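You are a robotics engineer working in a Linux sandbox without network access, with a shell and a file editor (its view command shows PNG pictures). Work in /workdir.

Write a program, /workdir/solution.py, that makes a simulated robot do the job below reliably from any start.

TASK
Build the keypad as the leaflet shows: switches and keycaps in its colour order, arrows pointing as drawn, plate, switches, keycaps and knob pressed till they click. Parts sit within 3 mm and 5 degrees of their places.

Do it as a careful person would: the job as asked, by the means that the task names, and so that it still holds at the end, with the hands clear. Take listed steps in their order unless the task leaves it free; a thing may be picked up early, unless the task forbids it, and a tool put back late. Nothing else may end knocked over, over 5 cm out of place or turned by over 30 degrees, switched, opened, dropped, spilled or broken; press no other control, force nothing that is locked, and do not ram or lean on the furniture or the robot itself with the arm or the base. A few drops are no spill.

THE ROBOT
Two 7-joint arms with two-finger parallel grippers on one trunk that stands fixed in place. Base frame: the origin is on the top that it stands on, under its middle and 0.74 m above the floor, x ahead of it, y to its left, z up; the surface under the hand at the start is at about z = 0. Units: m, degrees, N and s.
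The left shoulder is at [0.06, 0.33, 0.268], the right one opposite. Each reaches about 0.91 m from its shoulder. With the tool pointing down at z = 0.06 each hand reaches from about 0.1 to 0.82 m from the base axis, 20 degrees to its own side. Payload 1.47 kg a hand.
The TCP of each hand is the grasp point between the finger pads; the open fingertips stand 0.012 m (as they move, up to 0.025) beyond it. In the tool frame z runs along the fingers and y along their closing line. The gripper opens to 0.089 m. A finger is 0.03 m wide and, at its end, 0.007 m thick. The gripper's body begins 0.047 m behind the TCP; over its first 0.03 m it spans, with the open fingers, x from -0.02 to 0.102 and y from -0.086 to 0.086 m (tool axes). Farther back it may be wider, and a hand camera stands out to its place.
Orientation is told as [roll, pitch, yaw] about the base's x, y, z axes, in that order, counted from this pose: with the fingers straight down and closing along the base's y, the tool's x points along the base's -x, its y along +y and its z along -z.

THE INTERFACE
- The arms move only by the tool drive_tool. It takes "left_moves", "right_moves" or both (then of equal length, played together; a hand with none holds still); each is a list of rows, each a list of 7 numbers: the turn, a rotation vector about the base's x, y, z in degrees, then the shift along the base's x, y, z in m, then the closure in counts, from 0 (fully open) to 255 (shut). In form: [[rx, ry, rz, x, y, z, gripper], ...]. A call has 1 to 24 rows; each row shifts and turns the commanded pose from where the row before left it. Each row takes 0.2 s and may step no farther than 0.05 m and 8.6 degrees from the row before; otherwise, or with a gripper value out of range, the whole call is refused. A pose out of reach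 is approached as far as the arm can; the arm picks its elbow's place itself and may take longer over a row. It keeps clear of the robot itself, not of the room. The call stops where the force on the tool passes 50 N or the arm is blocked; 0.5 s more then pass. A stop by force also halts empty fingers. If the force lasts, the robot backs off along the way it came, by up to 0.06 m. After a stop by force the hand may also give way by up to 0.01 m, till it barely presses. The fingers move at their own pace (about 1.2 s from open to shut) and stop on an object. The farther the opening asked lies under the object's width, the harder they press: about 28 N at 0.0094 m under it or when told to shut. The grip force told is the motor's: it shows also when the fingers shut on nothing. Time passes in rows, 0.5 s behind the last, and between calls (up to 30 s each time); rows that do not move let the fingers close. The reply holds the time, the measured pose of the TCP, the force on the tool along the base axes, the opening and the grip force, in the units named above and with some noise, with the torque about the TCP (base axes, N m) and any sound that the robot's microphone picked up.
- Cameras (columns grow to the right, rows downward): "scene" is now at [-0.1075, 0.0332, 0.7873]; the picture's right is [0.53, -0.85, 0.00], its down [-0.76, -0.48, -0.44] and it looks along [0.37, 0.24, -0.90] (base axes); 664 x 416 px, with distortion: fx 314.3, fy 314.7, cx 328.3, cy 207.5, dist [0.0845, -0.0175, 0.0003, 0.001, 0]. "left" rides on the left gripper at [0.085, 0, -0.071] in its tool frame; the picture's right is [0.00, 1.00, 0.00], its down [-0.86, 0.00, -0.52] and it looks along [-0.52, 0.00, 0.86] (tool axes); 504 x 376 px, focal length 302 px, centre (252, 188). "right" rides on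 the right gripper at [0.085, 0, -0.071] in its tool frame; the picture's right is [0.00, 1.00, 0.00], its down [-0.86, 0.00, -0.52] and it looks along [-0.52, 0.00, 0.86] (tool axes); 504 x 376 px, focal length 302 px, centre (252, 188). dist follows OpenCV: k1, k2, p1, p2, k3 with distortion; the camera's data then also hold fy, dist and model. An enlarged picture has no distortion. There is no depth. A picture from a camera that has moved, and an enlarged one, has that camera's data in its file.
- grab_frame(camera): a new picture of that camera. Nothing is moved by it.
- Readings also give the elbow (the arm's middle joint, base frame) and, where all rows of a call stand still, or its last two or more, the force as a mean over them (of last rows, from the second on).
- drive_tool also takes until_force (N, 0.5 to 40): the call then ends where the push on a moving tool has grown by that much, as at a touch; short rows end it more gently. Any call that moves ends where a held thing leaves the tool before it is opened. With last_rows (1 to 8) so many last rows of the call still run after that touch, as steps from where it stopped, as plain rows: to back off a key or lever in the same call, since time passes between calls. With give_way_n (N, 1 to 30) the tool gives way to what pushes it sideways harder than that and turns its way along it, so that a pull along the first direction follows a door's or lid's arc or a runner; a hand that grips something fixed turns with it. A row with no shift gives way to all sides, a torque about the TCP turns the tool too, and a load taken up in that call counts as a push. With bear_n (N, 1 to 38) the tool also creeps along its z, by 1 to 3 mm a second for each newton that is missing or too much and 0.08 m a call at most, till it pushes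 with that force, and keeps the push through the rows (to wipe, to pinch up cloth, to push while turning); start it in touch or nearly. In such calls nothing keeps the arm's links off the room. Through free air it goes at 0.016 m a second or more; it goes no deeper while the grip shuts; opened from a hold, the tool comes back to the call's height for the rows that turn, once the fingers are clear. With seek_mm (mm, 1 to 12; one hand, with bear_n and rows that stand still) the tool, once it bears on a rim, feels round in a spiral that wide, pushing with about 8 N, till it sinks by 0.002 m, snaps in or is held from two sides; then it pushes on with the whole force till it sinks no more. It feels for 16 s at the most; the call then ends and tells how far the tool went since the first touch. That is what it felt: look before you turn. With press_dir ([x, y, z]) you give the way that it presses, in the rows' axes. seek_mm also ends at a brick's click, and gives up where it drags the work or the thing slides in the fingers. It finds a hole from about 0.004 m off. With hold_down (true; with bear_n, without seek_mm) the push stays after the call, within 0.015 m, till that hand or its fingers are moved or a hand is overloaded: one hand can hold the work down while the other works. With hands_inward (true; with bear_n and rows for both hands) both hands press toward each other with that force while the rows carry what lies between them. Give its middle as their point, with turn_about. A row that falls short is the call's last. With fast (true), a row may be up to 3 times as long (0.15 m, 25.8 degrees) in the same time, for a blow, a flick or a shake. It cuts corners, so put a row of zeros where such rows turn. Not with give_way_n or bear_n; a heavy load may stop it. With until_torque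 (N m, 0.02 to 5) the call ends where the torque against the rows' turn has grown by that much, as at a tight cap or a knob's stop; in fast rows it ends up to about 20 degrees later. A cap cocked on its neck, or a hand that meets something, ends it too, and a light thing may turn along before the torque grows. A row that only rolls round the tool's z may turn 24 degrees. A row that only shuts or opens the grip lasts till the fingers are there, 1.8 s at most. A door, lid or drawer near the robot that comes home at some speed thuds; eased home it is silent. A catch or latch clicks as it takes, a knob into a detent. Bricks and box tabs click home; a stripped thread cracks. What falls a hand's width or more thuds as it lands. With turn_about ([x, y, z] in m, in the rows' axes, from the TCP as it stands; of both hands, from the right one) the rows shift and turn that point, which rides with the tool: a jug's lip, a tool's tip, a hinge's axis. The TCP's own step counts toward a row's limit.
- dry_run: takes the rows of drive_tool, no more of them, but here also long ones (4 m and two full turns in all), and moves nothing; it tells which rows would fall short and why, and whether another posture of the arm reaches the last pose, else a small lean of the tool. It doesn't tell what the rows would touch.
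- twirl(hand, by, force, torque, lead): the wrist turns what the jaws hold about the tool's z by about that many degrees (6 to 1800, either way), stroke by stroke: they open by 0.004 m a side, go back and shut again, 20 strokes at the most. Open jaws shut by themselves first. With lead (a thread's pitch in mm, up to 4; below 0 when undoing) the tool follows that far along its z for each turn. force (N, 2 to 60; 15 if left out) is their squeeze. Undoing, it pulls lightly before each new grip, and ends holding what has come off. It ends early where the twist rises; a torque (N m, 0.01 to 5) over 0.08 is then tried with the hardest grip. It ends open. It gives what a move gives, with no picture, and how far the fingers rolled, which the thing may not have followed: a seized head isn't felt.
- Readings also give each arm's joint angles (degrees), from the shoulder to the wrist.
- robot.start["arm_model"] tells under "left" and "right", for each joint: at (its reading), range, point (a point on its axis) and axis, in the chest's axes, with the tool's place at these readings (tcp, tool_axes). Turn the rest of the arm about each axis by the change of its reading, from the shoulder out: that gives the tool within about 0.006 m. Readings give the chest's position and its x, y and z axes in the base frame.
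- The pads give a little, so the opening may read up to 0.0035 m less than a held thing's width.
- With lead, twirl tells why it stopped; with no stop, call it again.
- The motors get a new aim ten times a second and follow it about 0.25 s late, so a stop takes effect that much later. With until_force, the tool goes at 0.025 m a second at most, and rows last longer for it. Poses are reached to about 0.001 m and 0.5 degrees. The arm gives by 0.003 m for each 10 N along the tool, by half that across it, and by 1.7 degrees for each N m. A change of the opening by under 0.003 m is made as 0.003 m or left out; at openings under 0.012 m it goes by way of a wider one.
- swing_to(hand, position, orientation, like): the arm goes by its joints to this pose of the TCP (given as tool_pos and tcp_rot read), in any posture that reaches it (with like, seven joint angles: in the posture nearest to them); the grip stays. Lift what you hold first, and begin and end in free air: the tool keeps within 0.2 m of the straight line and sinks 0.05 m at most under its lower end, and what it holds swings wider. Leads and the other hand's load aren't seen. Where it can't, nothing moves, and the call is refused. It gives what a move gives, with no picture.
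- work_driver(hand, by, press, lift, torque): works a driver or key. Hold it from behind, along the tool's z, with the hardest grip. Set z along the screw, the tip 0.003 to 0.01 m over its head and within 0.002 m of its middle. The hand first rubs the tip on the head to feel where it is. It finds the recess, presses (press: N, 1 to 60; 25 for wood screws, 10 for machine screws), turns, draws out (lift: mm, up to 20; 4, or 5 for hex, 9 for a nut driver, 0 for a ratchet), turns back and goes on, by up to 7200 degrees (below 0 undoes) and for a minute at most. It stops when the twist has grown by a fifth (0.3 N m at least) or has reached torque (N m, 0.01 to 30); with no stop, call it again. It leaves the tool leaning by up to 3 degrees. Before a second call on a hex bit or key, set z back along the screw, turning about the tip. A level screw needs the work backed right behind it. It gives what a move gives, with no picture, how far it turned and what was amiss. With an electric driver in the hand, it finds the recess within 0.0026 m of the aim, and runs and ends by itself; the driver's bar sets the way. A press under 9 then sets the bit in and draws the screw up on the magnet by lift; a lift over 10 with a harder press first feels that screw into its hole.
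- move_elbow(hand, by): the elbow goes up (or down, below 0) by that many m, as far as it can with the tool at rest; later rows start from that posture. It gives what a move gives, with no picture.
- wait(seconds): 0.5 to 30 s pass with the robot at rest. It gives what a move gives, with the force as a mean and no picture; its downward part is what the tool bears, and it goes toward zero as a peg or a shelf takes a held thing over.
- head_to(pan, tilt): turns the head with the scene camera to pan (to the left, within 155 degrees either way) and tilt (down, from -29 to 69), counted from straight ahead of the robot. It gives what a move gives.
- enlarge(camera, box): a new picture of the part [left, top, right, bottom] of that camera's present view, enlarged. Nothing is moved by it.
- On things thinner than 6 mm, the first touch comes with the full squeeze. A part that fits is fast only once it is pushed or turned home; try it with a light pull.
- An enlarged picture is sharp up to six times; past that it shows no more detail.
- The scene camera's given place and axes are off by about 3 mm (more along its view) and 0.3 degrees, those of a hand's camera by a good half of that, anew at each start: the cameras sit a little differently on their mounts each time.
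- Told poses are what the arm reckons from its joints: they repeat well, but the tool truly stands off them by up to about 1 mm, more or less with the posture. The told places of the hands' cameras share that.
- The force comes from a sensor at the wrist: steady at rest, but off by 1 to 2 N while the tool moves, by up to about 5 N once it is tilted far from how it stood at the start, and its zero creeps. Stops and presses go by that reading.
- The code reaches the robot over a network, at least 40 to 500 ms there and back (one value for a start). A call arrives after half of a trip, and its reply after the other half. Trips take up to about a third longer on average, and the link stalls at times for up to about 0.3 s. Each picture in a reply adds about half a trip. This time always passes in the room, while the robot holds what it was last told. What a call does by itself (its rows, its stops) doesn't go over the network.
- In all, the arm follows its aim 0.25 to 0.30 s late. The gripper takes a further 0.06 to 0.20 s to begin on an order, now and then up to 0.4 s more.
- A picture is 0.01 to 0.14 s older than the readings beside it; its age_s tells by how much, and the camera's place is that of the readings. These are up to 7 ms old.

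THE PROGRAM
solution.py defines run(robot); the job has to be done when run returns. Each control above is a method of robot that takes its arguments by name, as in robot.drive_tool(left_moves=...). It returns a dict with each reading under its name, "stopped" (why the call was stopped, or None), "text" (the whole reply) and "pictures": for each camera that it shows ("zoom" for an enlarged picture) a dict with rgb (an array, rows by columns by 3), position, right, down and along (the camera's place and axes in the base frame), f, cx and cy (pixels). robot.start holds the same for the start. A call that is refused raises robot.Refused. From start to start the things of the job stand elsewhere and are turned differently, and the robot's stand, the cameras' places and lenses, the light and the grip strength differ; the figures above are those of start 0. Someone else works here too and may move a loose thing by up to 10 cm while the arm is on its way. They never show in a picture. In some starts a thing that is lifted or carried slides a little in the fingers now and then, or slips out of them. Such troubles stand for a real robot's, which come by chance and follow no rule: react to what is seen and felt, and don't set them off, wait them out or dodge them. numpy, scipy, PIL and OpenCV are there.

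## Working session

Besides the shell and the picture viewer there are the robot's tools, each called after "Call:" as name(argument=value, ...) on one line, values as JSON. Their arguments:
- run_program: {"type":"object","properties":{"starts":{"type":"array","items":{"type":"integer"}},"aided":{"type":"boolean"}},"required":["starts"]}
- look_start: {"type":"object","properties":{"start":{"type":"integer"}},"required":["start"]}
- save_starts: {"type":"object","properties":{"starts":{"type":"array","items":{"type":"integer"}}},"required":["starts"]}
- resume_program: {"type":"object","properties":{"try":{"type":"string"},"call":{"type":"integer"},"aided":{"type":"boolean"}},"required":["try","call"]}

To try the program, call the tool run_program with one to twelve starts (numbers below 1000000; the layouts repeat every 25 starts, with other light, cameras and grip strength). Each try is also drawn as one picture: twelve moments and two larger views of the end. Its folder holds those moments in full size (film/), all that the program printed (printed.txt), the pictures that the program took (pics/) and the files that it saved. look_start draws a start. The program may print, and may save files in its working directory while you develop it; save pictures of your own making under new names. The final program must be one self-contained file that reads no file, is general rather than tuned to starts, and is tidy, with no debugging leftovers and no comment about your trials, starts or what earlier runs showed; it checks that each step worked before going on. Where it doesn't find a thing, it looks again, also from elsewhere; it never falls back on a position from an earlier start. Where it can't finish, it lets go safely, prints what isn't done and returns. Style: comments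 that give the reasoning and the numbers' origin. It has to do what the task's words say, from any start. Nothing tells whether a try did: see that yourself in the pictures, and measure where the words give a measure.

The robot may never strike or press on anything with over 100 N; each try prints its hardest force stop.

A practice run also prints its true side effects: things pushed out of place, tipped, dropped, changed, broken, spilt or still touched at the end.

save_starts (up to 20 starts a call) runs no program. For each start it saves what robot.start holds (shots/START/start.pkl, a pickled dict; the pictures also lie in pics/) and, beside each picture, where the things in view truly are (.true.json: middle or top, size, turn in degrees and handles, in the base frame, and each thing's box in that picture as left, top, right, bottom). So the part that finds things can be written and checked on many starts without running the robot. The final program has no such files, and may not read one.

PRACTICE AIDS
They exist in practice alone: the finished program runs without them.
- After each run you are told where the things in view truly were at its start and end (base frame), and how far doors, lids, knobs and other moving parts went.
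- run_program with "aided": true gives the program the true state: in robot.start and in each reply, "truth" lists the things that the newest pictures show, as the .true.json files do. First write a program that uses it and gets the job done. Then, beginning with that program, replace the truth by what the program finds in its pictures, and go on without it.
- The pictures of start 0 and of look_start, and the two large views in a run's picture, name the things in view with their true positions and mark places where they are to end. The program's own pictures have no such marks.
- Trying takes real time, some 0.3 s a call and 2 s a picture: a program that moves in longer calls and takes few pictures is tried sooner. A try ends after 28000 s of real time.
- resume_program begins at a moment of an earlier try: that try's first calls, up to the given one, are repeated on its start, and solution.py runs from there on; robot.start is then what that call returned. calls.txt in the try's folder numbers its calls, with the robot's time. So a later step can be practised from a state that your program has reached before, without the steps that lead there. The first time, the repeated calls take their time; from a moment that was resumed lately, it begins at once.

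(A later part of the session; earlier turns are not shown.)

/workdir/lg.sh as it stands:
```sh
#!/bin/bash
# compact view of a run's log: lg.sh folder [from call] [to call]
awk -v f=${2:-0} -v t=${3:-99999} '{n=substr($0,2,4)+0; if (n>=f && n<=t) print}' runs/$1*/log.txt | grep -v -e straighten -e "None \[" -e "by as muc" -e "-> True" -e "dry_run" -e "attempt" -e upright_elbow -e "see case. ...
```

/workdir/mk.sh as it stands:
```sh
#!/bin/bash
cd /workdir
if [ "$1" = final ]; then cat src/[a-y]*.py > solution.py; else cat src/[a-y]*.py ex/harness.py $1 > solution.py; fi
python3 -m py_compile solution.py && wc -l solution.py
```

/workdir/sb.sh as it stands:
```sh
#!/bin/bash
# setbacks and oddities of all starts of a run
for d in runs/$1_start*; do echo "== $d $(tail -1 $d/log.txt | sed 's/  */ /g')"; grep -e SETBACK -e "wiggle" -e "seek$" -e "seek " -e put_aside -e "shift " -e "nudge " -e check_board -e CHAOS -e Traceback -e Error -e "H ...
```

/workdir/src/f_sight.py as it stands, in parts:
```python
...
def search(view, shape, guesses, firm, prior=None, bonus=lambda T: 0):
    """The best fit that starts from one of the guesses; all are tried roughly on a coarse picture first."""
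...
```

```bash
cd /workdir && ./sb.sh 061; ./lg.sh 061_start23 60 130 | head -50
```

```text
== runs/061_start21 [ 540 738] END real 842 pics 104
65 put_aside;111 wiggle 0.400;139 put_aside;154 put_aside;178 wiggle 1.500;179 seek;216 wiggle 1.500;255 wiggle 1.500;292 wiggle 1.500;352 put_aside;376 wiggle 1.500;405 put_aside;452 put_aside;479 wiggle 1.500;516 wiggle 1.500;
== runs/061_start23 [ 546 732] END real 838 pics 107
56 put_aside;68 put_aside;91 wiggle 0.400;154 wiggle 1.500;181 put_aside;204 wiggle 1.500;205 seek;405 ! fingers missed the teal keycap;423 ! teal keycap has moved;449 put_aside;501 put_aside;
== runs/061_start24 [ 553 870] END real 943 pics 114
37 shift case;46 put_aside;73 put_aside;119 wiggle 0.400;120 seek;158 wiggle 1.500;194 wiggle 1.500;226 ! brown switch has moved;297 wiggle 1.500;398 ! purple keycap has slid in the fingers;400 put_aside;449  the held thing left the tool; the comman [0.4512, 0.4734, 0.0714];449 ! arm was stopped on its way;476 put_aside;539 wiggle 1.500;
== runs/061_start46 [ 753 1110] END real 1158 pics 145
64 put_aside;104  the held thing left the tool; the comman [0.2917, 0.0539, 0.0791];104 ! arm was stopped on its way;121 check_board;178 ! red switch has moved;204 put_aside;219 put_aside;238 put_aside;257 put_aside;280 wiggle 1.500;318 put_aside;341 wiggle 1.500;406  the held thing left the tool; the comman [0.3096, 0.198, 0.0618] ;406 ! arm was stopped on its way;433 put_aside;517 put_aside;567 put_aside;590 wiggle 1.500;607 put_aside;624  the held thing left the tool; the comman [0.3325, 0.2877, 0.0787];624 ! arm was stopped on its way;657 put_aside;672 put_aside;
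== runs/061_start48 [ 505 806] END real 883 pics 97
37 shift case;46 put_aside;70 put_aside;85 put_aside;108 wiggle 0.400;133 wiggle 0.400;171 wiggle 1.500;200 put_aside;223 wiggle 1.500;293 wiggle 1.500;458 put_aside;481 wiggle 1.500;
63 see board (220.9,339.7,6.4 y-174.6 t0.5) q=0.91 OK
65 grasp G(fine=False askew=0 c=9.7 (32.4,0.0,36.7 y0.0 t161.0)) world (188.2,336.7,42.7 y-174.6 t161.0)
67 gripped 5.9
68 put_aside
69 in hand board q=0.89 deg [ 0.1 -0. 0.1] mm [-0.23 -0.02 -1.15] freez=-0.89 op=5.9
74 -> False 
74 take board [2]
78 see board (389.9,167.9,0.3 y-174.5 t0.4) q=0.91 OK
80 grasp G(fine=True askew=0 c=0.0 (32.0,0.0,29.8 y0.0 t180.0)) world (357.9,164.8,29.8 y0.0 t180.0)
82 gripped 8.8
83 insert
87 in hand board q=0.90 deg [-0.5 0.2 0. ] mm [ 0.55 -0.11 0.11] freez=-0.48 op=8.8
88 psf (0.4,-0.1,10.9 y-0.2 t0.4) [ 0.8 0.7 -0.3]
89 keypad moved [0. 0.14] -0.06
91 psf (-0.3,-0.3,2.6 y-0.3 t0.3) [ 0.2 0. -0.5]
91 wiggle 0.400
92 psf (-0.3,-0.5,0.4 y-0.1 t0.3) [-2.1 -0.7 7.3]
92 psf (-0.1,0.1,0.4 y-0.1 t0.3) [-2.1 -0.7 7.3]
99 seated True board (-0.2,-0.4,0.0 y-0.0 t0.0) q=0.92
102 take plate [12]
106 see plate (325.8,21.3,13.9 y-93.6 t0.3) q=0.95 OK
108 grasp G(fine=True askew=0 c=0.0 (0.0,0.0,21.1 y0.0 t180.0)) world (325.8,21.3,35.0 y0.0 t180.0)
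110 gripped 50.0
111 insert
114 see case (329.7,244.0,0.0 y30.2 t0.0) q=0.80 OK
115 in hand plate q=0.97 deg [-0.2 0. -0.1] mm [-0.14 -0.03 0.48] freez=0.39 op=50.0
116 psf (0.1,0.0,22.7 y-0.2 t0.3) [ 0.2 0.2 -0.9]
117 keypad moved [ 0.08 -0.02] 0.08
119 psf (-0.3,0.2,1.2 y-0.2 t0.2) [0.8 0.1 0.3]
119 psf (-0.3,0.2,1.2 y-0.2 t0.2) [0.8 0.1 0.3]
119 psf (-0.0,0.1,1.2 y-0.2 t0.2) [0.8 0.1 0.3]
120 press plate
```

```bash
cd /workdir && cp -r src src_061; ls runs/057_start13 runs/057_start13/film; awk '{print $2,$4}' runs/057_start13/calls.txt | tail -1; grep -v -e "drive_tool$" -e "dry_run$" -e "enlarge$" -e "grab_frame$" runs/057_start13/calls.txt | head; ./lg.sh 061_start23 395 450 | head -40
```

```text
runs/057_start13:
calls.txt
film
film.png
pics
printed.txt
solution.py

runs/057_start13/film:
00_0s.png
01_41s.png
02_65s.png
03_102s.png
04_150s.png
05_199s.png
06_281s.png
07_354s.png
08_489s.png
09_680s.png
10_759s.png
11_881s.png
880.6 drive_tool
250 404.5 s swing_to
270 429.9 s swing_to
395 seated True purple keycap (0.2,-0.0,0.0 y-0.6 t0.0) q=0.91
395 take teal keycap [4]
400 see teal keycap (135.5,522.8,0.5 y-118.0 t0.1) q=0.93 OK
402 grasp G(fine=True askew=0 c=0.0 (6.5,0.0,26.3 y0.0 t180.0)) world (132.3,516.8,26.3 y0.0 t180.0)
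405 SETBACK the fingers missed the teal keycap
406 take teal keycap [4]
410 exam teal keycap at (135.3,522.5,5.5 y-118.0 t0.0) -> (136.6,523.5,-1.8 y153.4 t6.7) q=0.03
410 see teal keycap (136.6,523.5,-1.8 y153.4 t6.7) q=0.03 NO 
414 exam teal keycap at (135.3,522.5,5.5 y-118.0 t0.0) -> (131.1,526.6,-0.7 y-30.6 t0.7) q=0.00
414 see teal keycap (131.1,526.6,-0.7 y-30.6 t0.7) q=0.00 NO 
419 exam teal keycap at (135.3,522.5,5.5 y-118.0 t0.0) -> (135.1,520.7,-0.1 y-120.0 t2.2) q=0.02
419 see teal keycap (135.1,520.7,-0.1 y-120.0 t2.2) q=0.02 NO 
423 exam teal keycap at (135.3,522.5,5.5 y-118.0 t0.0) -> (136.8,521.1,0.1 y152.3 t1.1) q=0.01
423 see teal keycap (136.8,521.1,0.1 y152.3 t1.1) q=0.01 NO 
423 SETBACK the teal keycap has moved
423 survey [1]
440 see teal keycap (77.7,480.3,1.6 y-114.3 t0.1) q=0.95 OK
440 take teal keycap [4]
444 see teal keycap (76.9,480.6,0.3 y-114.3 t0.1) q=0.92 OK
446 grasp G(fine=False askew=0 c=9.8 (-2.1,0.0,30.1 y0.0 t161.0)) world (77.6,482.1,30.1 y-114.3 t161.0)
448 gripped 17.8
449 put_aside
450 in hand teal keycap q=0.73 deg [0.7 0.2 0.1] mm [ 0.12 0.1 -0.35] freez=-0.42 op=17.8
```

View /workdir/runs/057_start13/film.png

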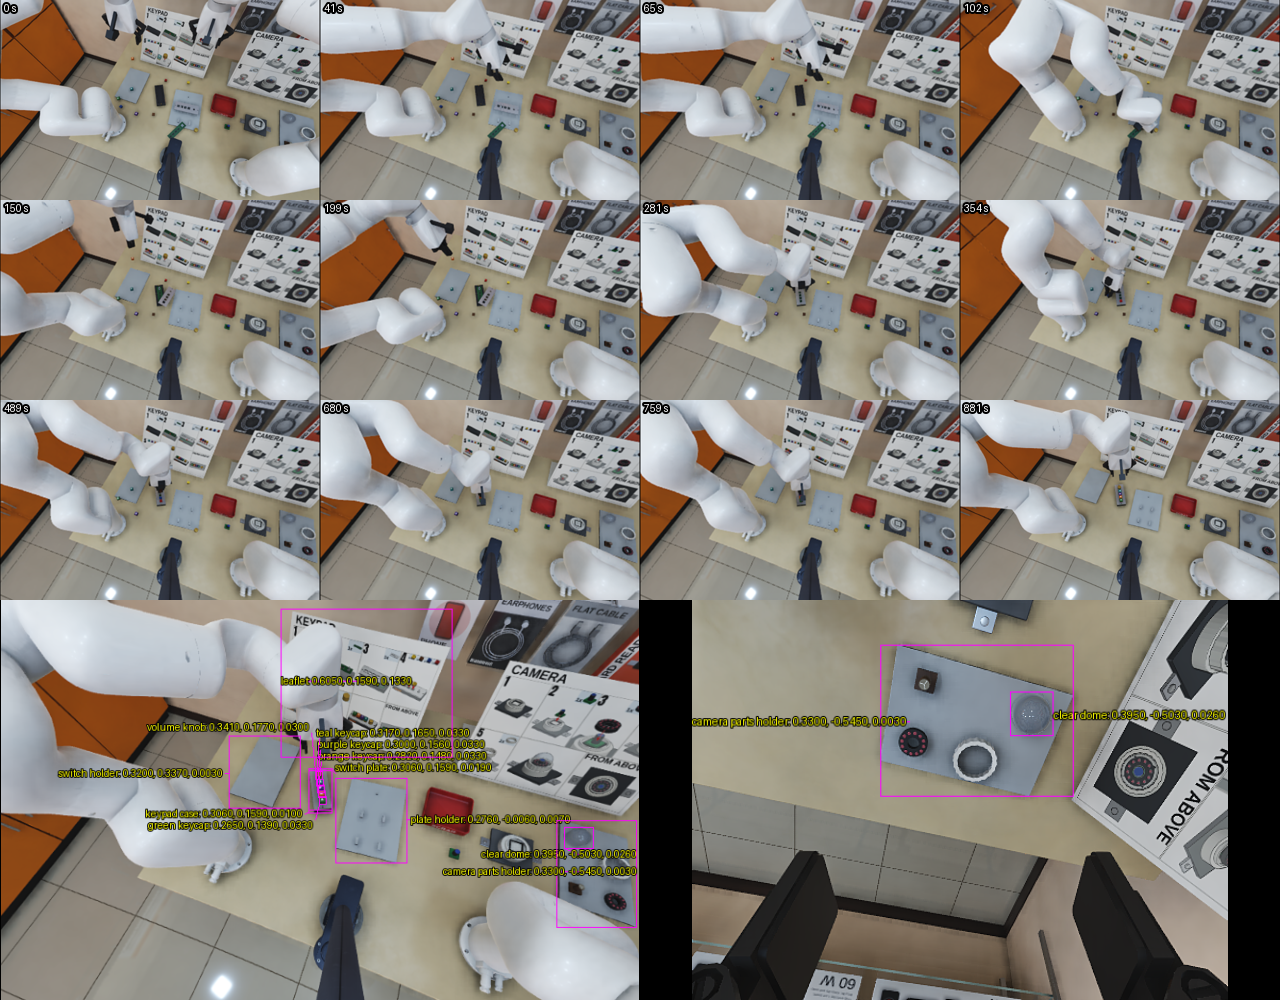

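```bash
cd /workdir && python3 - <<'E'
import glob,json,numpy as np
from PIL import Image, ImageDraw
calls=[l.split() for l in open('runs/057_start13/calls.txt')]
pc=[c for c in calls if c[3] in('enlarge','grab_frame')]
fs=sorted(glob.glob('runs/057_start13/pics/*.png'))[3:]
print(len(pc),len(fs))
sel=[(c,f) for c,f in zip(pc,fs) if 125<float(c[1])<330]
print(len(sel))
sel=sel[:35]
W=Image.new('RGB',(7*216,5*161))
for i,(c,f) in enumerate(sel):
    m=Image.open(f).convert('RGB').resize((216,161)); ImageDraw.Draw(m).text((2,2),f'{c[0]} {c[1]}s',fill=(255,255,0)); W.paste(m,(i%7*216,i//7*161))
W.save('v.png')
E
```

```text
126 126
26
```

View /workdir/v.png

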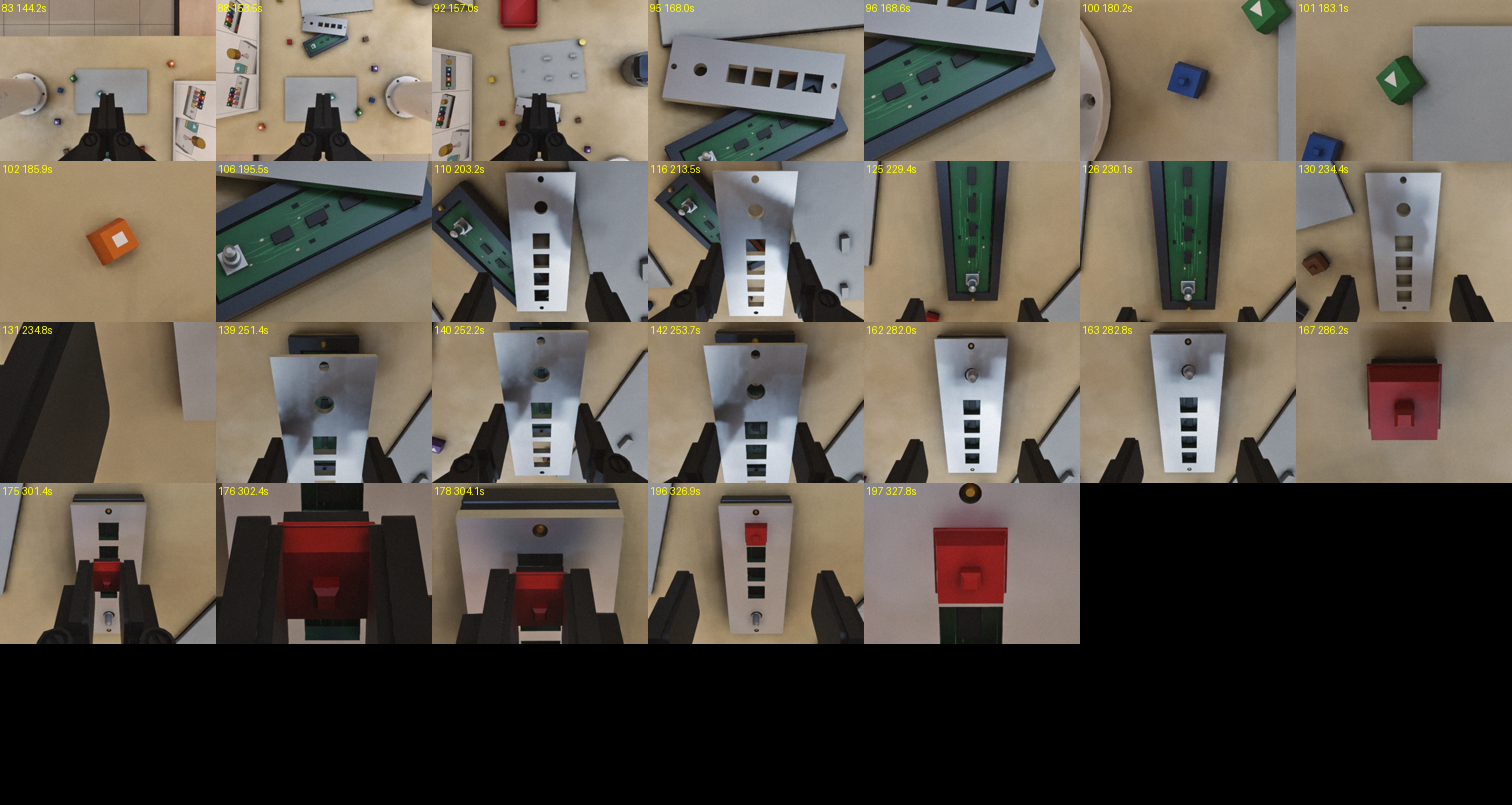

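```bash
cd /workdir && sed -n 68,83p runs/057_start13/calls.txt | tr '\n' ';'; cat > solution.py <<'E'
def run(robot):
    s = robot.start
    print({k: s[k] for k in ('t', 'stopped', 'left_tool_pos', 'left_opening', 'left_wrist_force')})
E
```

```text
68 123.4 s drive_tool;69 124.3 s drive_tool;70 124.5 s enlarge;71 125.1 s dry_run;72 126.0 s drive_tool;73 130.5 s drive_tool;74 132.6 s drive_tool;75 134.5 s drive_tool;76 134.8 s dry_run;77 138.0 s drive_tool;78 139.1 s drive_tool;79 140.0 s drive_tool;80 140.3 s dry_run;81 140.7 s dry_run;82 144.0 s drive_tool;83 144.2 s grab_frame;
```

Call:
resume_program(try="057_start13", call=83)

```text
start 13: the program ran to its end; ended at 144 s after 0 calls; force stops 0; side effects: none; picture: runs/062_start13/film.png
truly, at the start (base frame, m): keypad case middle [0.305, 0.16, 0.01], turned 26.0 degrees; keypad board middle [0.139, 0.008, 0.014], turned -28.0 degrees; switch plate middle [0.276, -0.006, 0.017], turned -84.0 degrees; red key switch middle [0.415, 0.161, 0.008], turned -85.0 degrees; blue key switch middle [0.164, 0.341, 0.008], turned 72.0 degrees; brown key switch middle [0.182, 0.153, 0.008], turned -165.0 degrees; yellow key switch middle [0.446, 0.028, 0.008], turned 99.0 degrees; green keycap middle [0.204, 0.377, 0.01], turned -54.0 degrees; orange keycap middle [0.503, 0.422, 0.006], turned 120.0 degrees; purple keycap middle [0.154, 0.244, 0.006], turned 88.0 degrees; teal keycap middle [0.286, 0.33, 0.012], turned -149.0 degrees; volume knob middle [0.174, -0.083, 0.014], turned 13.0 degrees; leaflet middle [0.605, 0.159, 0.133], turned -91.0 degrees; switch holder middle [0.32, 0.337, 0.003], turned -90.0 degrees; phone case pack middle [0.798, -0.034, 0.248], turned -90.0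 degrees; plate holder middle [0.276, -0.006, 0.007], turned -84.0 degrees
truly, at the end (base frame, m): keypad case middle [0.305, 0.16, 0.01], turned 26.0 degrees; keypad board middle [0.306, 0.159, 0.022], turned 26.0 degrees; switch plate middle [0.308, 0.115, 0.017], turned -10.0 degrees; red key switch middle [0.415, 0.161, 0.008], turned -85.0 degrees; blue key switch middle [0.164, 0.341, 0.008], turned 72.0 degrees; brown key switch middle [0.182, 0.153, 0.008], turned -165.0 degrees; yellow key switch middle [0.446, 0.028, 0.008], turned 99.0 degrees; green keycap middle [0.204, 0.377, 0.01], turned -54.0 degrees; orange keycap middle [0.503, 0.422, 0.006], turned 120.0 degrees; purple keycap middle [0.154, 0.244, 0.006], turned 88.0 degrees; teal keycap middle [0.286, 0.33, 0.012], turned -149.0 degrees; volume knob middle [0.174, -0.083, 0.014], turned 13.0 degrees; switch holder middle [0.32, 0.337, 0.003], turned -90.0 degrees; clear dome middle [0.395, -0.503, 0.026], turned -90.0 degrees; camera parts holder middle [0.33, -0.545, 0.003], turned -90.0 degrees; leaflet middle [0.605, 0.159, 0.133], turned -91.0 degrees
{'t': 144.2, 'stopped': None, 'left_tool_pos': [0.3092, 0.3346, 0.2979], 'left_opening': 0.0, 'left_wrist_force': [0.5, 0.7, 0.2]}
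```

```bash
cd /workdir && ./mk.sh && python3 - <<'E'
import glob,json,numpy as np
from PIL import Image, ImageDraw
calls=[l.split() for l in open('runs/057_start13/calls.txt')]
pc=[c for c in calls if c[3] in('enlarge','grab_frame')]
fs=sorted(glob.glob('runs/057_start13/pics/*.png'))[3:]
sel=[(c,f) for c,f in zip(pc,fs) if 330<float(c[1])]
print(len(sel))
W=Image.new('RGB',(12*126,7*94))
for i,(c,f) in enumerate(sel):
    m=Image.open(f).convert('RGB').resize((126,94)); ImageDraw.Draw(m).text((2,2),f'{c[0]} {c[1]}s',fill=(255,255,0)); W.paste(m,(i%12*126,i//12*94))
W.save('v.png')
t=[float(c[1]) for c in calls]
print(' '.join(f"{c[0]}{c[3][0:2]}:{b-a:.1f}" for c,a,b in zip(calls[1:],t,t[1:]) if 106<=int(c[0])<=162))
E
```

```text
2132 solution.py
63
106en:0.3 107dr:3.3 108dr:3.3 109dr:0.9 110en:0.2 111dr:0.6 112dr:0.9 113dr:4.6 114dr:2.0 115dr:1.9 116en:0.3 117dr:0.7 118dr:3.3 119dr:4.7 120dr:1.7 121dr:1.5 122dr:0.4 123dr:2.5 124dr:0.9 125en:0.2 126en:0.7 127dr:0.6 128dr:2.6 129dr:0.9 130en:0.2 131en:0.4 132dr:2.4 133dr:1.0 134dr:4.5 135dr:2.1 136dr:1.9 137dr:0.4 138dr:4.1 139en:0.2 140en:0.8 141dr:1.3 142en:0.2 143dr:1.4 144dr:3.2 145dr:2.3 146dr:1.6 147dr:1.2 148dr:0.9 149dr:1.8 150dr:0.9 151dr:3.1 152dr:1.3 153dr:1.4 154dr:1.3 155dr:1.3 156dr:1.4 157dr:1.3 158dr:1.3 159dr:0.4 160dr:1.1 161dr:0.9 162en:0.2
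```

View /workdir/v.png

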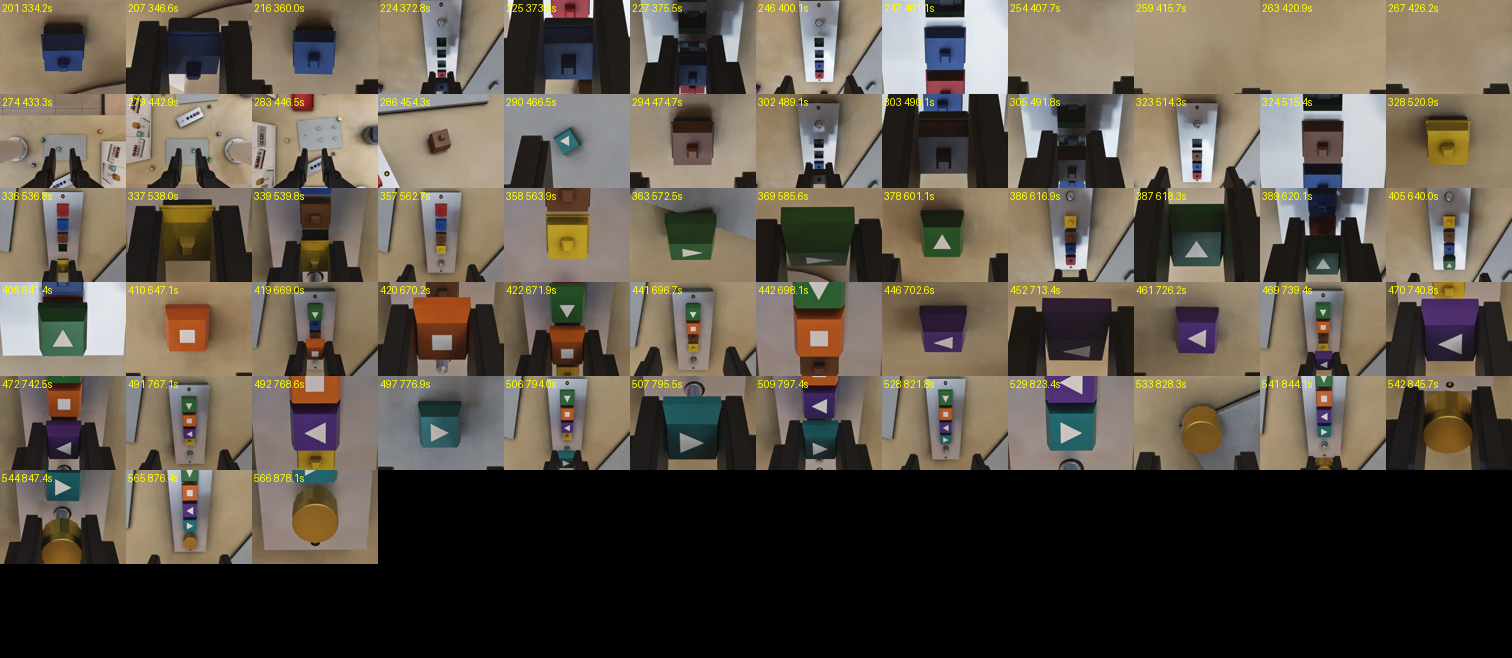

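```bash
cd /workdir && cat > solution.py <<'E'
def run(robot):
    s = robot.start
    print({k: s[k] for k in ('t', 'stopped', 'left_tool_pos', 'left_opening', 'left_wrist_force')})
E
grep -h "stopped:" runs/0[45]*/log.txt runs/06*/log.txt | sed 's/.*stopped: //' | cut -c1-75 | sed 's/row [0-9]*/row/' | cut -c1-68 | sort | uniq -c | sort -rn | head
```

```text
    851 stopped in row (left hand): the force on the tool changed by as much
    425 stopped in row (left hand): the force on the tool changed by as muc 
     24 stopped in row (left hand): it sank and bears again, or is held from
     20 stopped in row (left hand): the held thing left the tool; the comman
```

Call:
resume_program(try="057_start13", call=114)

```text
start 13: the program ran to its end; ended at 211 s after 0 calls; force stops 0; side effects: wkp plate is still touched; picture: runs/063_start13/film.png
truly, at the start (base frame, m): keypad case middle [0.305, 0.16, 0.01], turned 26.0 degrees; keypad board middle [0.139, 0.008, 0.014], turned -28.0 degrees; switch plate middle [0.276, -0.006, 0.017], turned -84.0 degrees; red key switch middle [0.415, 0.161, 0.008], turned -85.0 degrees; blue key switch middle [0.164, 0.341, 0.008], turned 72.0 degrees; brown key switch middle [0.182, 0.153, 0.008], turned -165.0 degrees; yellow key switch middle [0.446, 0.028, 0.008], turned 99.0 degrees; green keycap middle [0.204, 0.377, 0.01], turned -54.0 degrees; orange keycap middle [0.503, 0.422, 0.006], turned 120.0 degrees; purple keycap middle [0.154, 0.244, 0.006], turned 88.0 degrees; teal keycap middle [0.286, 0.33, 0.012], turned -149.0 degrees; volume knob middle [0.174, -0.083, 0.014], turned 13.0 degrees; leaflet middle [0.605, 0.159, 0.133], turned -91.0 degrees; switch holder middle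 [0.32, 0.337, 0.003], turned -90.0 degrees; phone case pack middle [0.798, -0.034, 0.248], turned -90.0 degrees; plate holder middle [0.276, -0.006, 0.007], turned -84.0 degrees
truly, at the end (base frame, m): keypad case middle [0.305, 0.16, 0.01], turned 26.0 degrees; keypad board middle [0.306, 0.159, 0.022], turned 26.0 degrees; switch plate middle [0.308, 0.115, 0.017], turned -9.0 degrees; red key switch middle [0.415, 0.161, 0.008], turned -85.0 degrees; blue key switch middle [0.164, 0.341, 0.008], turned 72.0 degrees; brown key switch middle [0.182, 0.153, 0.008], turned -165.0 degrees; yellow key switch middle [0.446, 0.028, 0.008], turned 99.0 degrees; green keycap middle [0.204, 0.377, 0.01], turned -54.0 degrees; orange keycap middle [0.503, 0.422, 0.006], turned 120.0 degrees; purple keycap middle [0.154, 0.244, 0.006], turned 88.0 degrees; teal keycap middle [0.286, 0.33, 0.012], turned -149.0 degrees; volume knob middle [0.174, -0.083, 0.014], turned 13.0 degrees; plate holder middle [0.276, -0.006, 0.007], turned -84.0 degrees; switch holder middle [0.32, 0.337, 0.003], turned -90.0 degrees; leaflet middle [0.605, 0.159, 0.133], turned -91.0 degrees; scrap tray middle [0.36, -0.19, 0.013], turned -90.0 degrees
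{'t': 211.3, 'stopped': None, 'left_tool_pos': [0.3072, 0.1131, 0.037], 'left_opening': 0.05, 'left_wrist_force': [0.1, 0.1, 0.1]}
```

```bash
cd /workdir && ./mk.sh; python3 - <<'E'
calls=[l.split() for l in open('runs/057_start13/calls.txt')]
t=[0]+[float(c[1]) for c in calls]
ab=dict(drive_tool='',dry_run='?',enlarge='E',grab_frame='G',swing_to='S')
out=''
for c,a,b in zip(calls,t,t[1:]):
    k=ab[c[3]]
    out+=(f"\n{c[0]}E" if k=='E' and not out.endswith('E') else k if k else f" {b-a:.1f}")
print(out)
E
```

```text
2132 solution.py
 1.5 5.5 0.9 1.4?? 3.3
8EG
10EEEEEEEEEEEEEEEEEEEEEEEE?? 2.2
37EE?? 5.6
42EE? 4.7 0.9
47E? 0.9 4.5 1.7 2.0? 2.7
55EE 1.6
58E 1.2 2.1 1.1? 1.6 0.9
65EE? 3.7 0.9
70E? 0.9 4.5 2.1 1.9? 3.2 1.1 0.9?? 3.3G?? 5.6 2.9G?? 2.8G? 2.7
95EE? 5.6 2.8
100EEE? 5.5 3.0
106E? 3.3 0.9
110E? 0.9 4.6 2.0 1.9
116E? 3.3 4.7 1.7 1.5? 2.5 0.9
125EE? 2.6 0.9
130EE? 1.0 4.5 2.1 1.9? 4.1
139EE 1.3
142E 1.4 3.2 2.3 1.6 1.2 0.9 1.8 0.9 3.1 1.3 1.4 1.3 1.3 1.4 1.3 1.3? 1.1 0.9
162EE? 1.5 1.0
167E? 0.9 4.3 1.4 1.9? 5.2
175EE 1.5
178E 1.5 1.6 2.3 1.8 1.1 1.0 1.3 1.0 2.2 1.4 1.4 1.3 1.3 1.1? 1.1 0.9
196EE? 4.5 0.9
201E? 0.9 4.4 1.3 1.7
207E? 2.2 4.8 1.3 1.5? 1.5 1.0
216E? 0.9 4.5 1.6 2.0? 2.0
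224EE 1.6
227E 1.6 1.7 2.3 1.5 1.3 1.3 0.9 2.0 1.4 1.3 1.3 1.3 1.4 1.3 1.3? 1.2 0.9
246EE? 1.3S? 1.7 0.9
254E?? 5.5 1.4
259E?? 4.1
263E?? 4.1
267E? 1.4S?? 2.7G?? 5.5 2.9G?? 2.7G? 2.7
286E? 5.5 2.8
290E? 3.1 1.0
294E? 0.9 4.5 1.6 1.9? 1.6
302EE 1.5
305E 1.7 2.1 1.1 1.2 1.3 1.0 2.1 1.3 1.3 1.4 1.3 1.3 1.4 1.3? 1.3 0.9
323EE? 3.8 0.9
328E? 0.9 4.6 1.3 1.9? 2.9
336EE 1.6
339E 2.1 2.1 1.1 1.2 1.3 1.0 2.0 1.3 1.3 1.3 1.6 1.3 1.3 1.3? 1.1 1.1
357EE? 5.5 1.2 0.9
363E? 0.9 4.3 1.4 1.9
369E? 2.4 5.0 1.1 1.6? 3.3 1.0
378E? 0.9 4.4 1.5 2.0? 2.9
386EE 1.5
389E 2.1 2.0 1.1 1.2 1.5 0.9 2.1 1.3 1.3 1.4 1.3 1.1? 1.1 1.0
405EE? 4.0 0.9
410E? 0.9 4.5 1.4 1.9? 5.5 3.3
419EE 1.5
422E 2.1 1.8 1.7 1.1 1.6 0.9 2.2 1.3 1.3 1.4 1.3 1.4 1.3 1.3 1.4? 1.1 1.0
441EE? 2.6 0.9
446E? 1.0 4.5 1.5 2.0
452E? 1.6 4.8 1.4 1.5? 1.6 0.9
461E? 0.9 4.5 1.5 1.9? 2.5
469EE 1.5
472E 2.2 2.1 1.5 1.1 1.3 0.9 2.2 1.3 1.3 1.4 1.3 1.4 1.3 1.4 1.3? 1.2 0.9
491EE? 5.6 0.9 0.9
497E? 0.9 4.5 1.5 2.0? 5.5 1.0
506EE 1.7
509E 2.4 2.1 1.1 1.2 1.3 1.0 2.0 1.4 1.3 1.3 1.4 1.3 1.4 1.3 1.4? 1.2 0.9
528EE? 3.1 1.0
533E? 0.9 4.6 1.6 1.9? 3.4
541EE 1.5
544E 2.7 2.8 1.1 1.1 1.6 0.9 2.2 1.3 1.4 1.4 1.6 1.4 1.3 1.4 1.3 1.4 1.6? 1.1 0.9
565EE 2.5
```

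```bash
cd /workdir && python3 - <<'E'
import glob,re,collections,numpy as np
D=collections.defaultdict(list)
for f in sorted(glob.glob('runs/05[3-8]*/log.txt')+glob.glob('runs/061*/log.txt')):
    cur=None;n0=0
    for l in open(f):
        n=int(l[1:5]) if l[0]=='[' and l[1:5].strip().isdigit() else 0
        m=re.search(r' press (.*)',l)
        if m: cur=m.group(1).split()[-1]; n0=None
        if cur and 'stopped' in l: n0=n
        if cur and 'HEARD snap' in l:
            z=eval(l[l.rindex('['):])[2]; D[cur].append((round(z),n-n0 if n0 else -1,f.split('/')[1])); cur=None
for k,v in D.items():
    print(k,len(v),np.percentile([x[0] for x in v],[0,10,50,90,100]),collections.Counter(x[1] for x in v).most_common(),sorted(v)[-3:])
E
grep -B8 -A3 "HEARD" runs/058_start13/log.txt | tail -14 | cut -c1-160
```

```text
plate 36 [12.  21.5 26.  31.  33. ] [(8, 13), (6, 10), (7, 7), (10, 2), (9, 2), (3, 1), (5, 1)] [(31, 10, '054_start85'), (33, 9, '056_start103'), (33, 10, '054_start86')]
switch 129 [10. 14. 18. 24. 29.] [(5, 43), (7, 37), (6, 26), (4, 13), (8, 9), (3, 1)] [(26, 7, '061_start48'), (27, 7, '054_start80'), (29, 8, '061_start21')]
keycap 142 [ 8.  12.1 18.  23.9 26. ] [(7, 45), (4, 32), (5, 30), (6, 24), (8, 6), (3, 3), (9, 2)] [(25, 8, '053_start55'), (25, 8, '056_start109'), (26, 9, '056_start110')]
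knob 34 [14.  15.3 23.  30.  32. ] [(9, 10), (7, 7), (5, 5), (6, 5), (8, 5), (4, 2)] [(30, 9, '056_start83'), (31, 9, '056_start105'), (32, 9, '054_start79')]
[ 428    641]   -> True 
--
[ 442    667]     part in seat frame (-0.1,-0.1,15.7 y0.2 t0.3) [-0.2  0.4 -0.3]
[ 443    667]     keypad moved [-0.37 -0.06] -0.03
[ 445    672]     stopped: stopped in row 11 (left hand): the force on the tool changed by as muc [0.3414, 0.1761, 0.0513] [0.0, 0.0, 0.8]
[ 445    672]     part in seat frame (-0.1,-0.5,0.3 y-0.3 t0.3) [0.  0.  0.8]
[ 445    672]     part in seat frame (-0.1,-0.5,0.3 y-0.3 t0.3) [0.  0.  0.8]
[ 445    672]     part in seat frame (-0.1,-0.0,0.3 y-0.3 t0.3) [0.  0.  0.8]
[ 446    674]   press knob
[ 450    680]     stopped: stopped in row 7 (left hand): the force on the tool changed by as much [0.3421, 0.1762, 0.0631] [-0.2, 0.1, 0.9]
[ 459    692]     HEARD snap [-4.6, 4.0, 28.3]
[ 464    696]   see case (305.5,159.0,-0.2 y26.1 t0.0) q=0.88 OK (305.5,159.0,0.0 y26.1 t0.0)
[ 465    696]   seated True knob (-1.0,0.0,-0.0 y2.5 t0.0) q=0.73
[ 465    696]   -> True 
```

```bash
cd /workdir && cat > solution.py <<'E'
def run(robot):
    s = robot.start
    print({k: s[k] for k in ('t', 'stopped', 'left_tool_pos', 'left_opening', 'left_wrist_force')})
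E
```

```text
(no output)
```

Call:
resume_program(try="057_start13", call=77)

```text
start 13: the program ran to its end; ended at 138 s after 0 calls; force stops 0; side effects: none; picture: runs/064_start13/film.png
truly, at the start (base frame, m): keypad case middle [0.305, 0.16, 0.01], turned 26.0 degrees; keypad board middle [0.139, 0.008, 0.014], turned -28.0 degrees; switch plate middle [0.276, -0.006, 0.017], turned -84.0 degrees; red key switch middle [0.415, 0.161, 0.008], turned -85.0 degrees; blue key switch middle [0.164, 0.341, 0.008], turned 72.0 degrees; brown key switch middle [0.182, 0.153, 0.008], turned -165.0 degrees; yellow key switch middle [0.446, 0.028, 0.008], turned 99.0 degrees; green keycap middle [0.204, 0.377, 0.01], turned -54.0 degrees; orange keycap middle [0.503, 0.422, 0.006], turned 120.0 degrees; purple keycap middle [0.154, 0.244, 0.006], turned 88.0 degrees; teal keycap middle [0.286, 0.33, 0.012], turned -149.0 degrees; volume knob middle [0.174, -0.083, 0.014], turned 13.0 degrees; leaflet middle [0.605, 0.159, 0.133], turned -91.0 degrees; switch holder middle [0.32, 0.337, 0.003], turned -90.0 degrees; phone case pack middle [0.798, -0.034, 0.248], turned -90.0 degrees; plate holder middle [0.276, -0.006, 0.007], turned -84.0 degrees
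truly, at the end (base frame, m): keypad case middle [0.305, 0.16, 0.01], turned 26.0 degrees; keypad board middle [0.306, 0.159, 0.022], turned 26.0 degrees; switch plate middle [0.308, 0.115, 0.017], turned -10.0 degrees; red key switch middle [0.415, 0.161, 0.008], turned -85.0 degrees; brown key switch middle [0.182, 0.153, 0.008], turned -165.0 degrees; yellow key switch middle [0.446, 0.028, 0.008], turned 99.0 degrees; green keycap middle [0.204, 0.377, 0.01], turned -54.0 degrees; orange keycap middle [0.503, 0.422, 0.006], turned 120.0 degrees; purple keycap middle [0.154, 0.244, 0.006], turned 88.0 degrees; teal keycap middle [0.286, 0.33, 0.012], turned -149.0 degrees; volume knob middle [0.174, -0.083, 0.014], turned 13.0 degrees; plate holder middle [0.276, -0.006, 0.007], turned -84.0 degrees; switch holder middle [0.32, 0.337, 0.003], turned -90.0 degrees; leaflet middle [0.605, 0.159, 0.133], turned -91.0 degrees; clear dome middle [0.395, -0.503, 0.026], turned -90.0 degrees; scrap tray middle [0.36, -0.19, 0.013], turned -90.0 degrees
{'t': 138.0, 'stopped': 'stopped in row 13 (left hand): the held thing left the tool; the commanded pose is now the measured one', 'left_tool_pos': [0.3067, 0.1277, 0.0813], 'left_opening': 0.014, 'left_wrist_force': [-0.3, 0.2, -0.1]}
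```

```bash
cd /workdir && ./mk.sh
```

```text
2132 solution.py
```

```bash
cd /workdir && for d in runs/057_start* runs/058_start13 runs/061*; do echo $d $(tail -5 $d/calls.txt | awk 'NR>1{printf "%s:%.1f ", substr($4,1,3), $2-p} {p=$2}'); done; tail -4 runs/058_start13/log.txt | cut -c1-200; tail -2 runs/057_start13/calls.txt
```

```text
runs/057_start12 dri:1.1 enl:0.1 enl:1.7 dri:2.4
runs/057_start13 dri:0.9 enl:0.3 enl:1.7 dri:2.5
runs/057_start14 dri:2.4 dry:0.2 dri:5.5 dri:3.5
runs/057_start15 dri:2.3 dry:0.1 dri:5.5 dri:3.6
runs/057_start16 dri:2.6 dry:0.4 dri:5.7 dri:5.5
runs/057_start17 dri:2.5 dry:0.4 dri:5.6 dri:1.6
runs/057_start18 dri:1.1 enl:0.4 enl:2.0 dri:2.7
runs/057_start19 dri:2.5 dry:0.3 dri:5.6 dri:5.1
runs/057_start20 dri:1.1 enl:0.4 enl:2.1 dri:2.7
runs/057_start21 dri:2.0 dry:0.1 dri:6.2 dri:0.9
runs/057_start22 dri:2.8 dry:0.6 dri:5.8 dri:2.2
runs/057_start23 dri:2.0 dry:0.1 dri:5.4 dri:2.5
runs/058_start13 dri:1.0 enl:0.3 enl:1.7 dri:2.5
runs/061_start21 dri:2.3 dry:0.1 dri:5.4 dri:3.0
runs/061_start23 enl:1.4 dri:2.2 dry:0.1 dri:4.6
runs/061_start24 dri:5.6 dri:5.6 dri:1.0 dri:1.0
runs/061_start46 enl:1.8 dri:2.3 dry:0.2 dri:3.9
runs/061_start48 enl:1.8 dri:2.6 dry:0.3 dri:4.8
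[ 464    696]   see case (305.5,159.0,-0.2 y26.1 t0.0) q=0.88 OK (305.5,159.0,0.0 y26.1 t0.0)
[ 465    696]   seated True knob (-1.0,0.0,-0.0 y2.5 t0.0) q=0.73
[ 465    696]   -> True 
[ 466    701] END real 750 pics 106
566 878.1 s enlarge
567 880.6 s drive_tool
```

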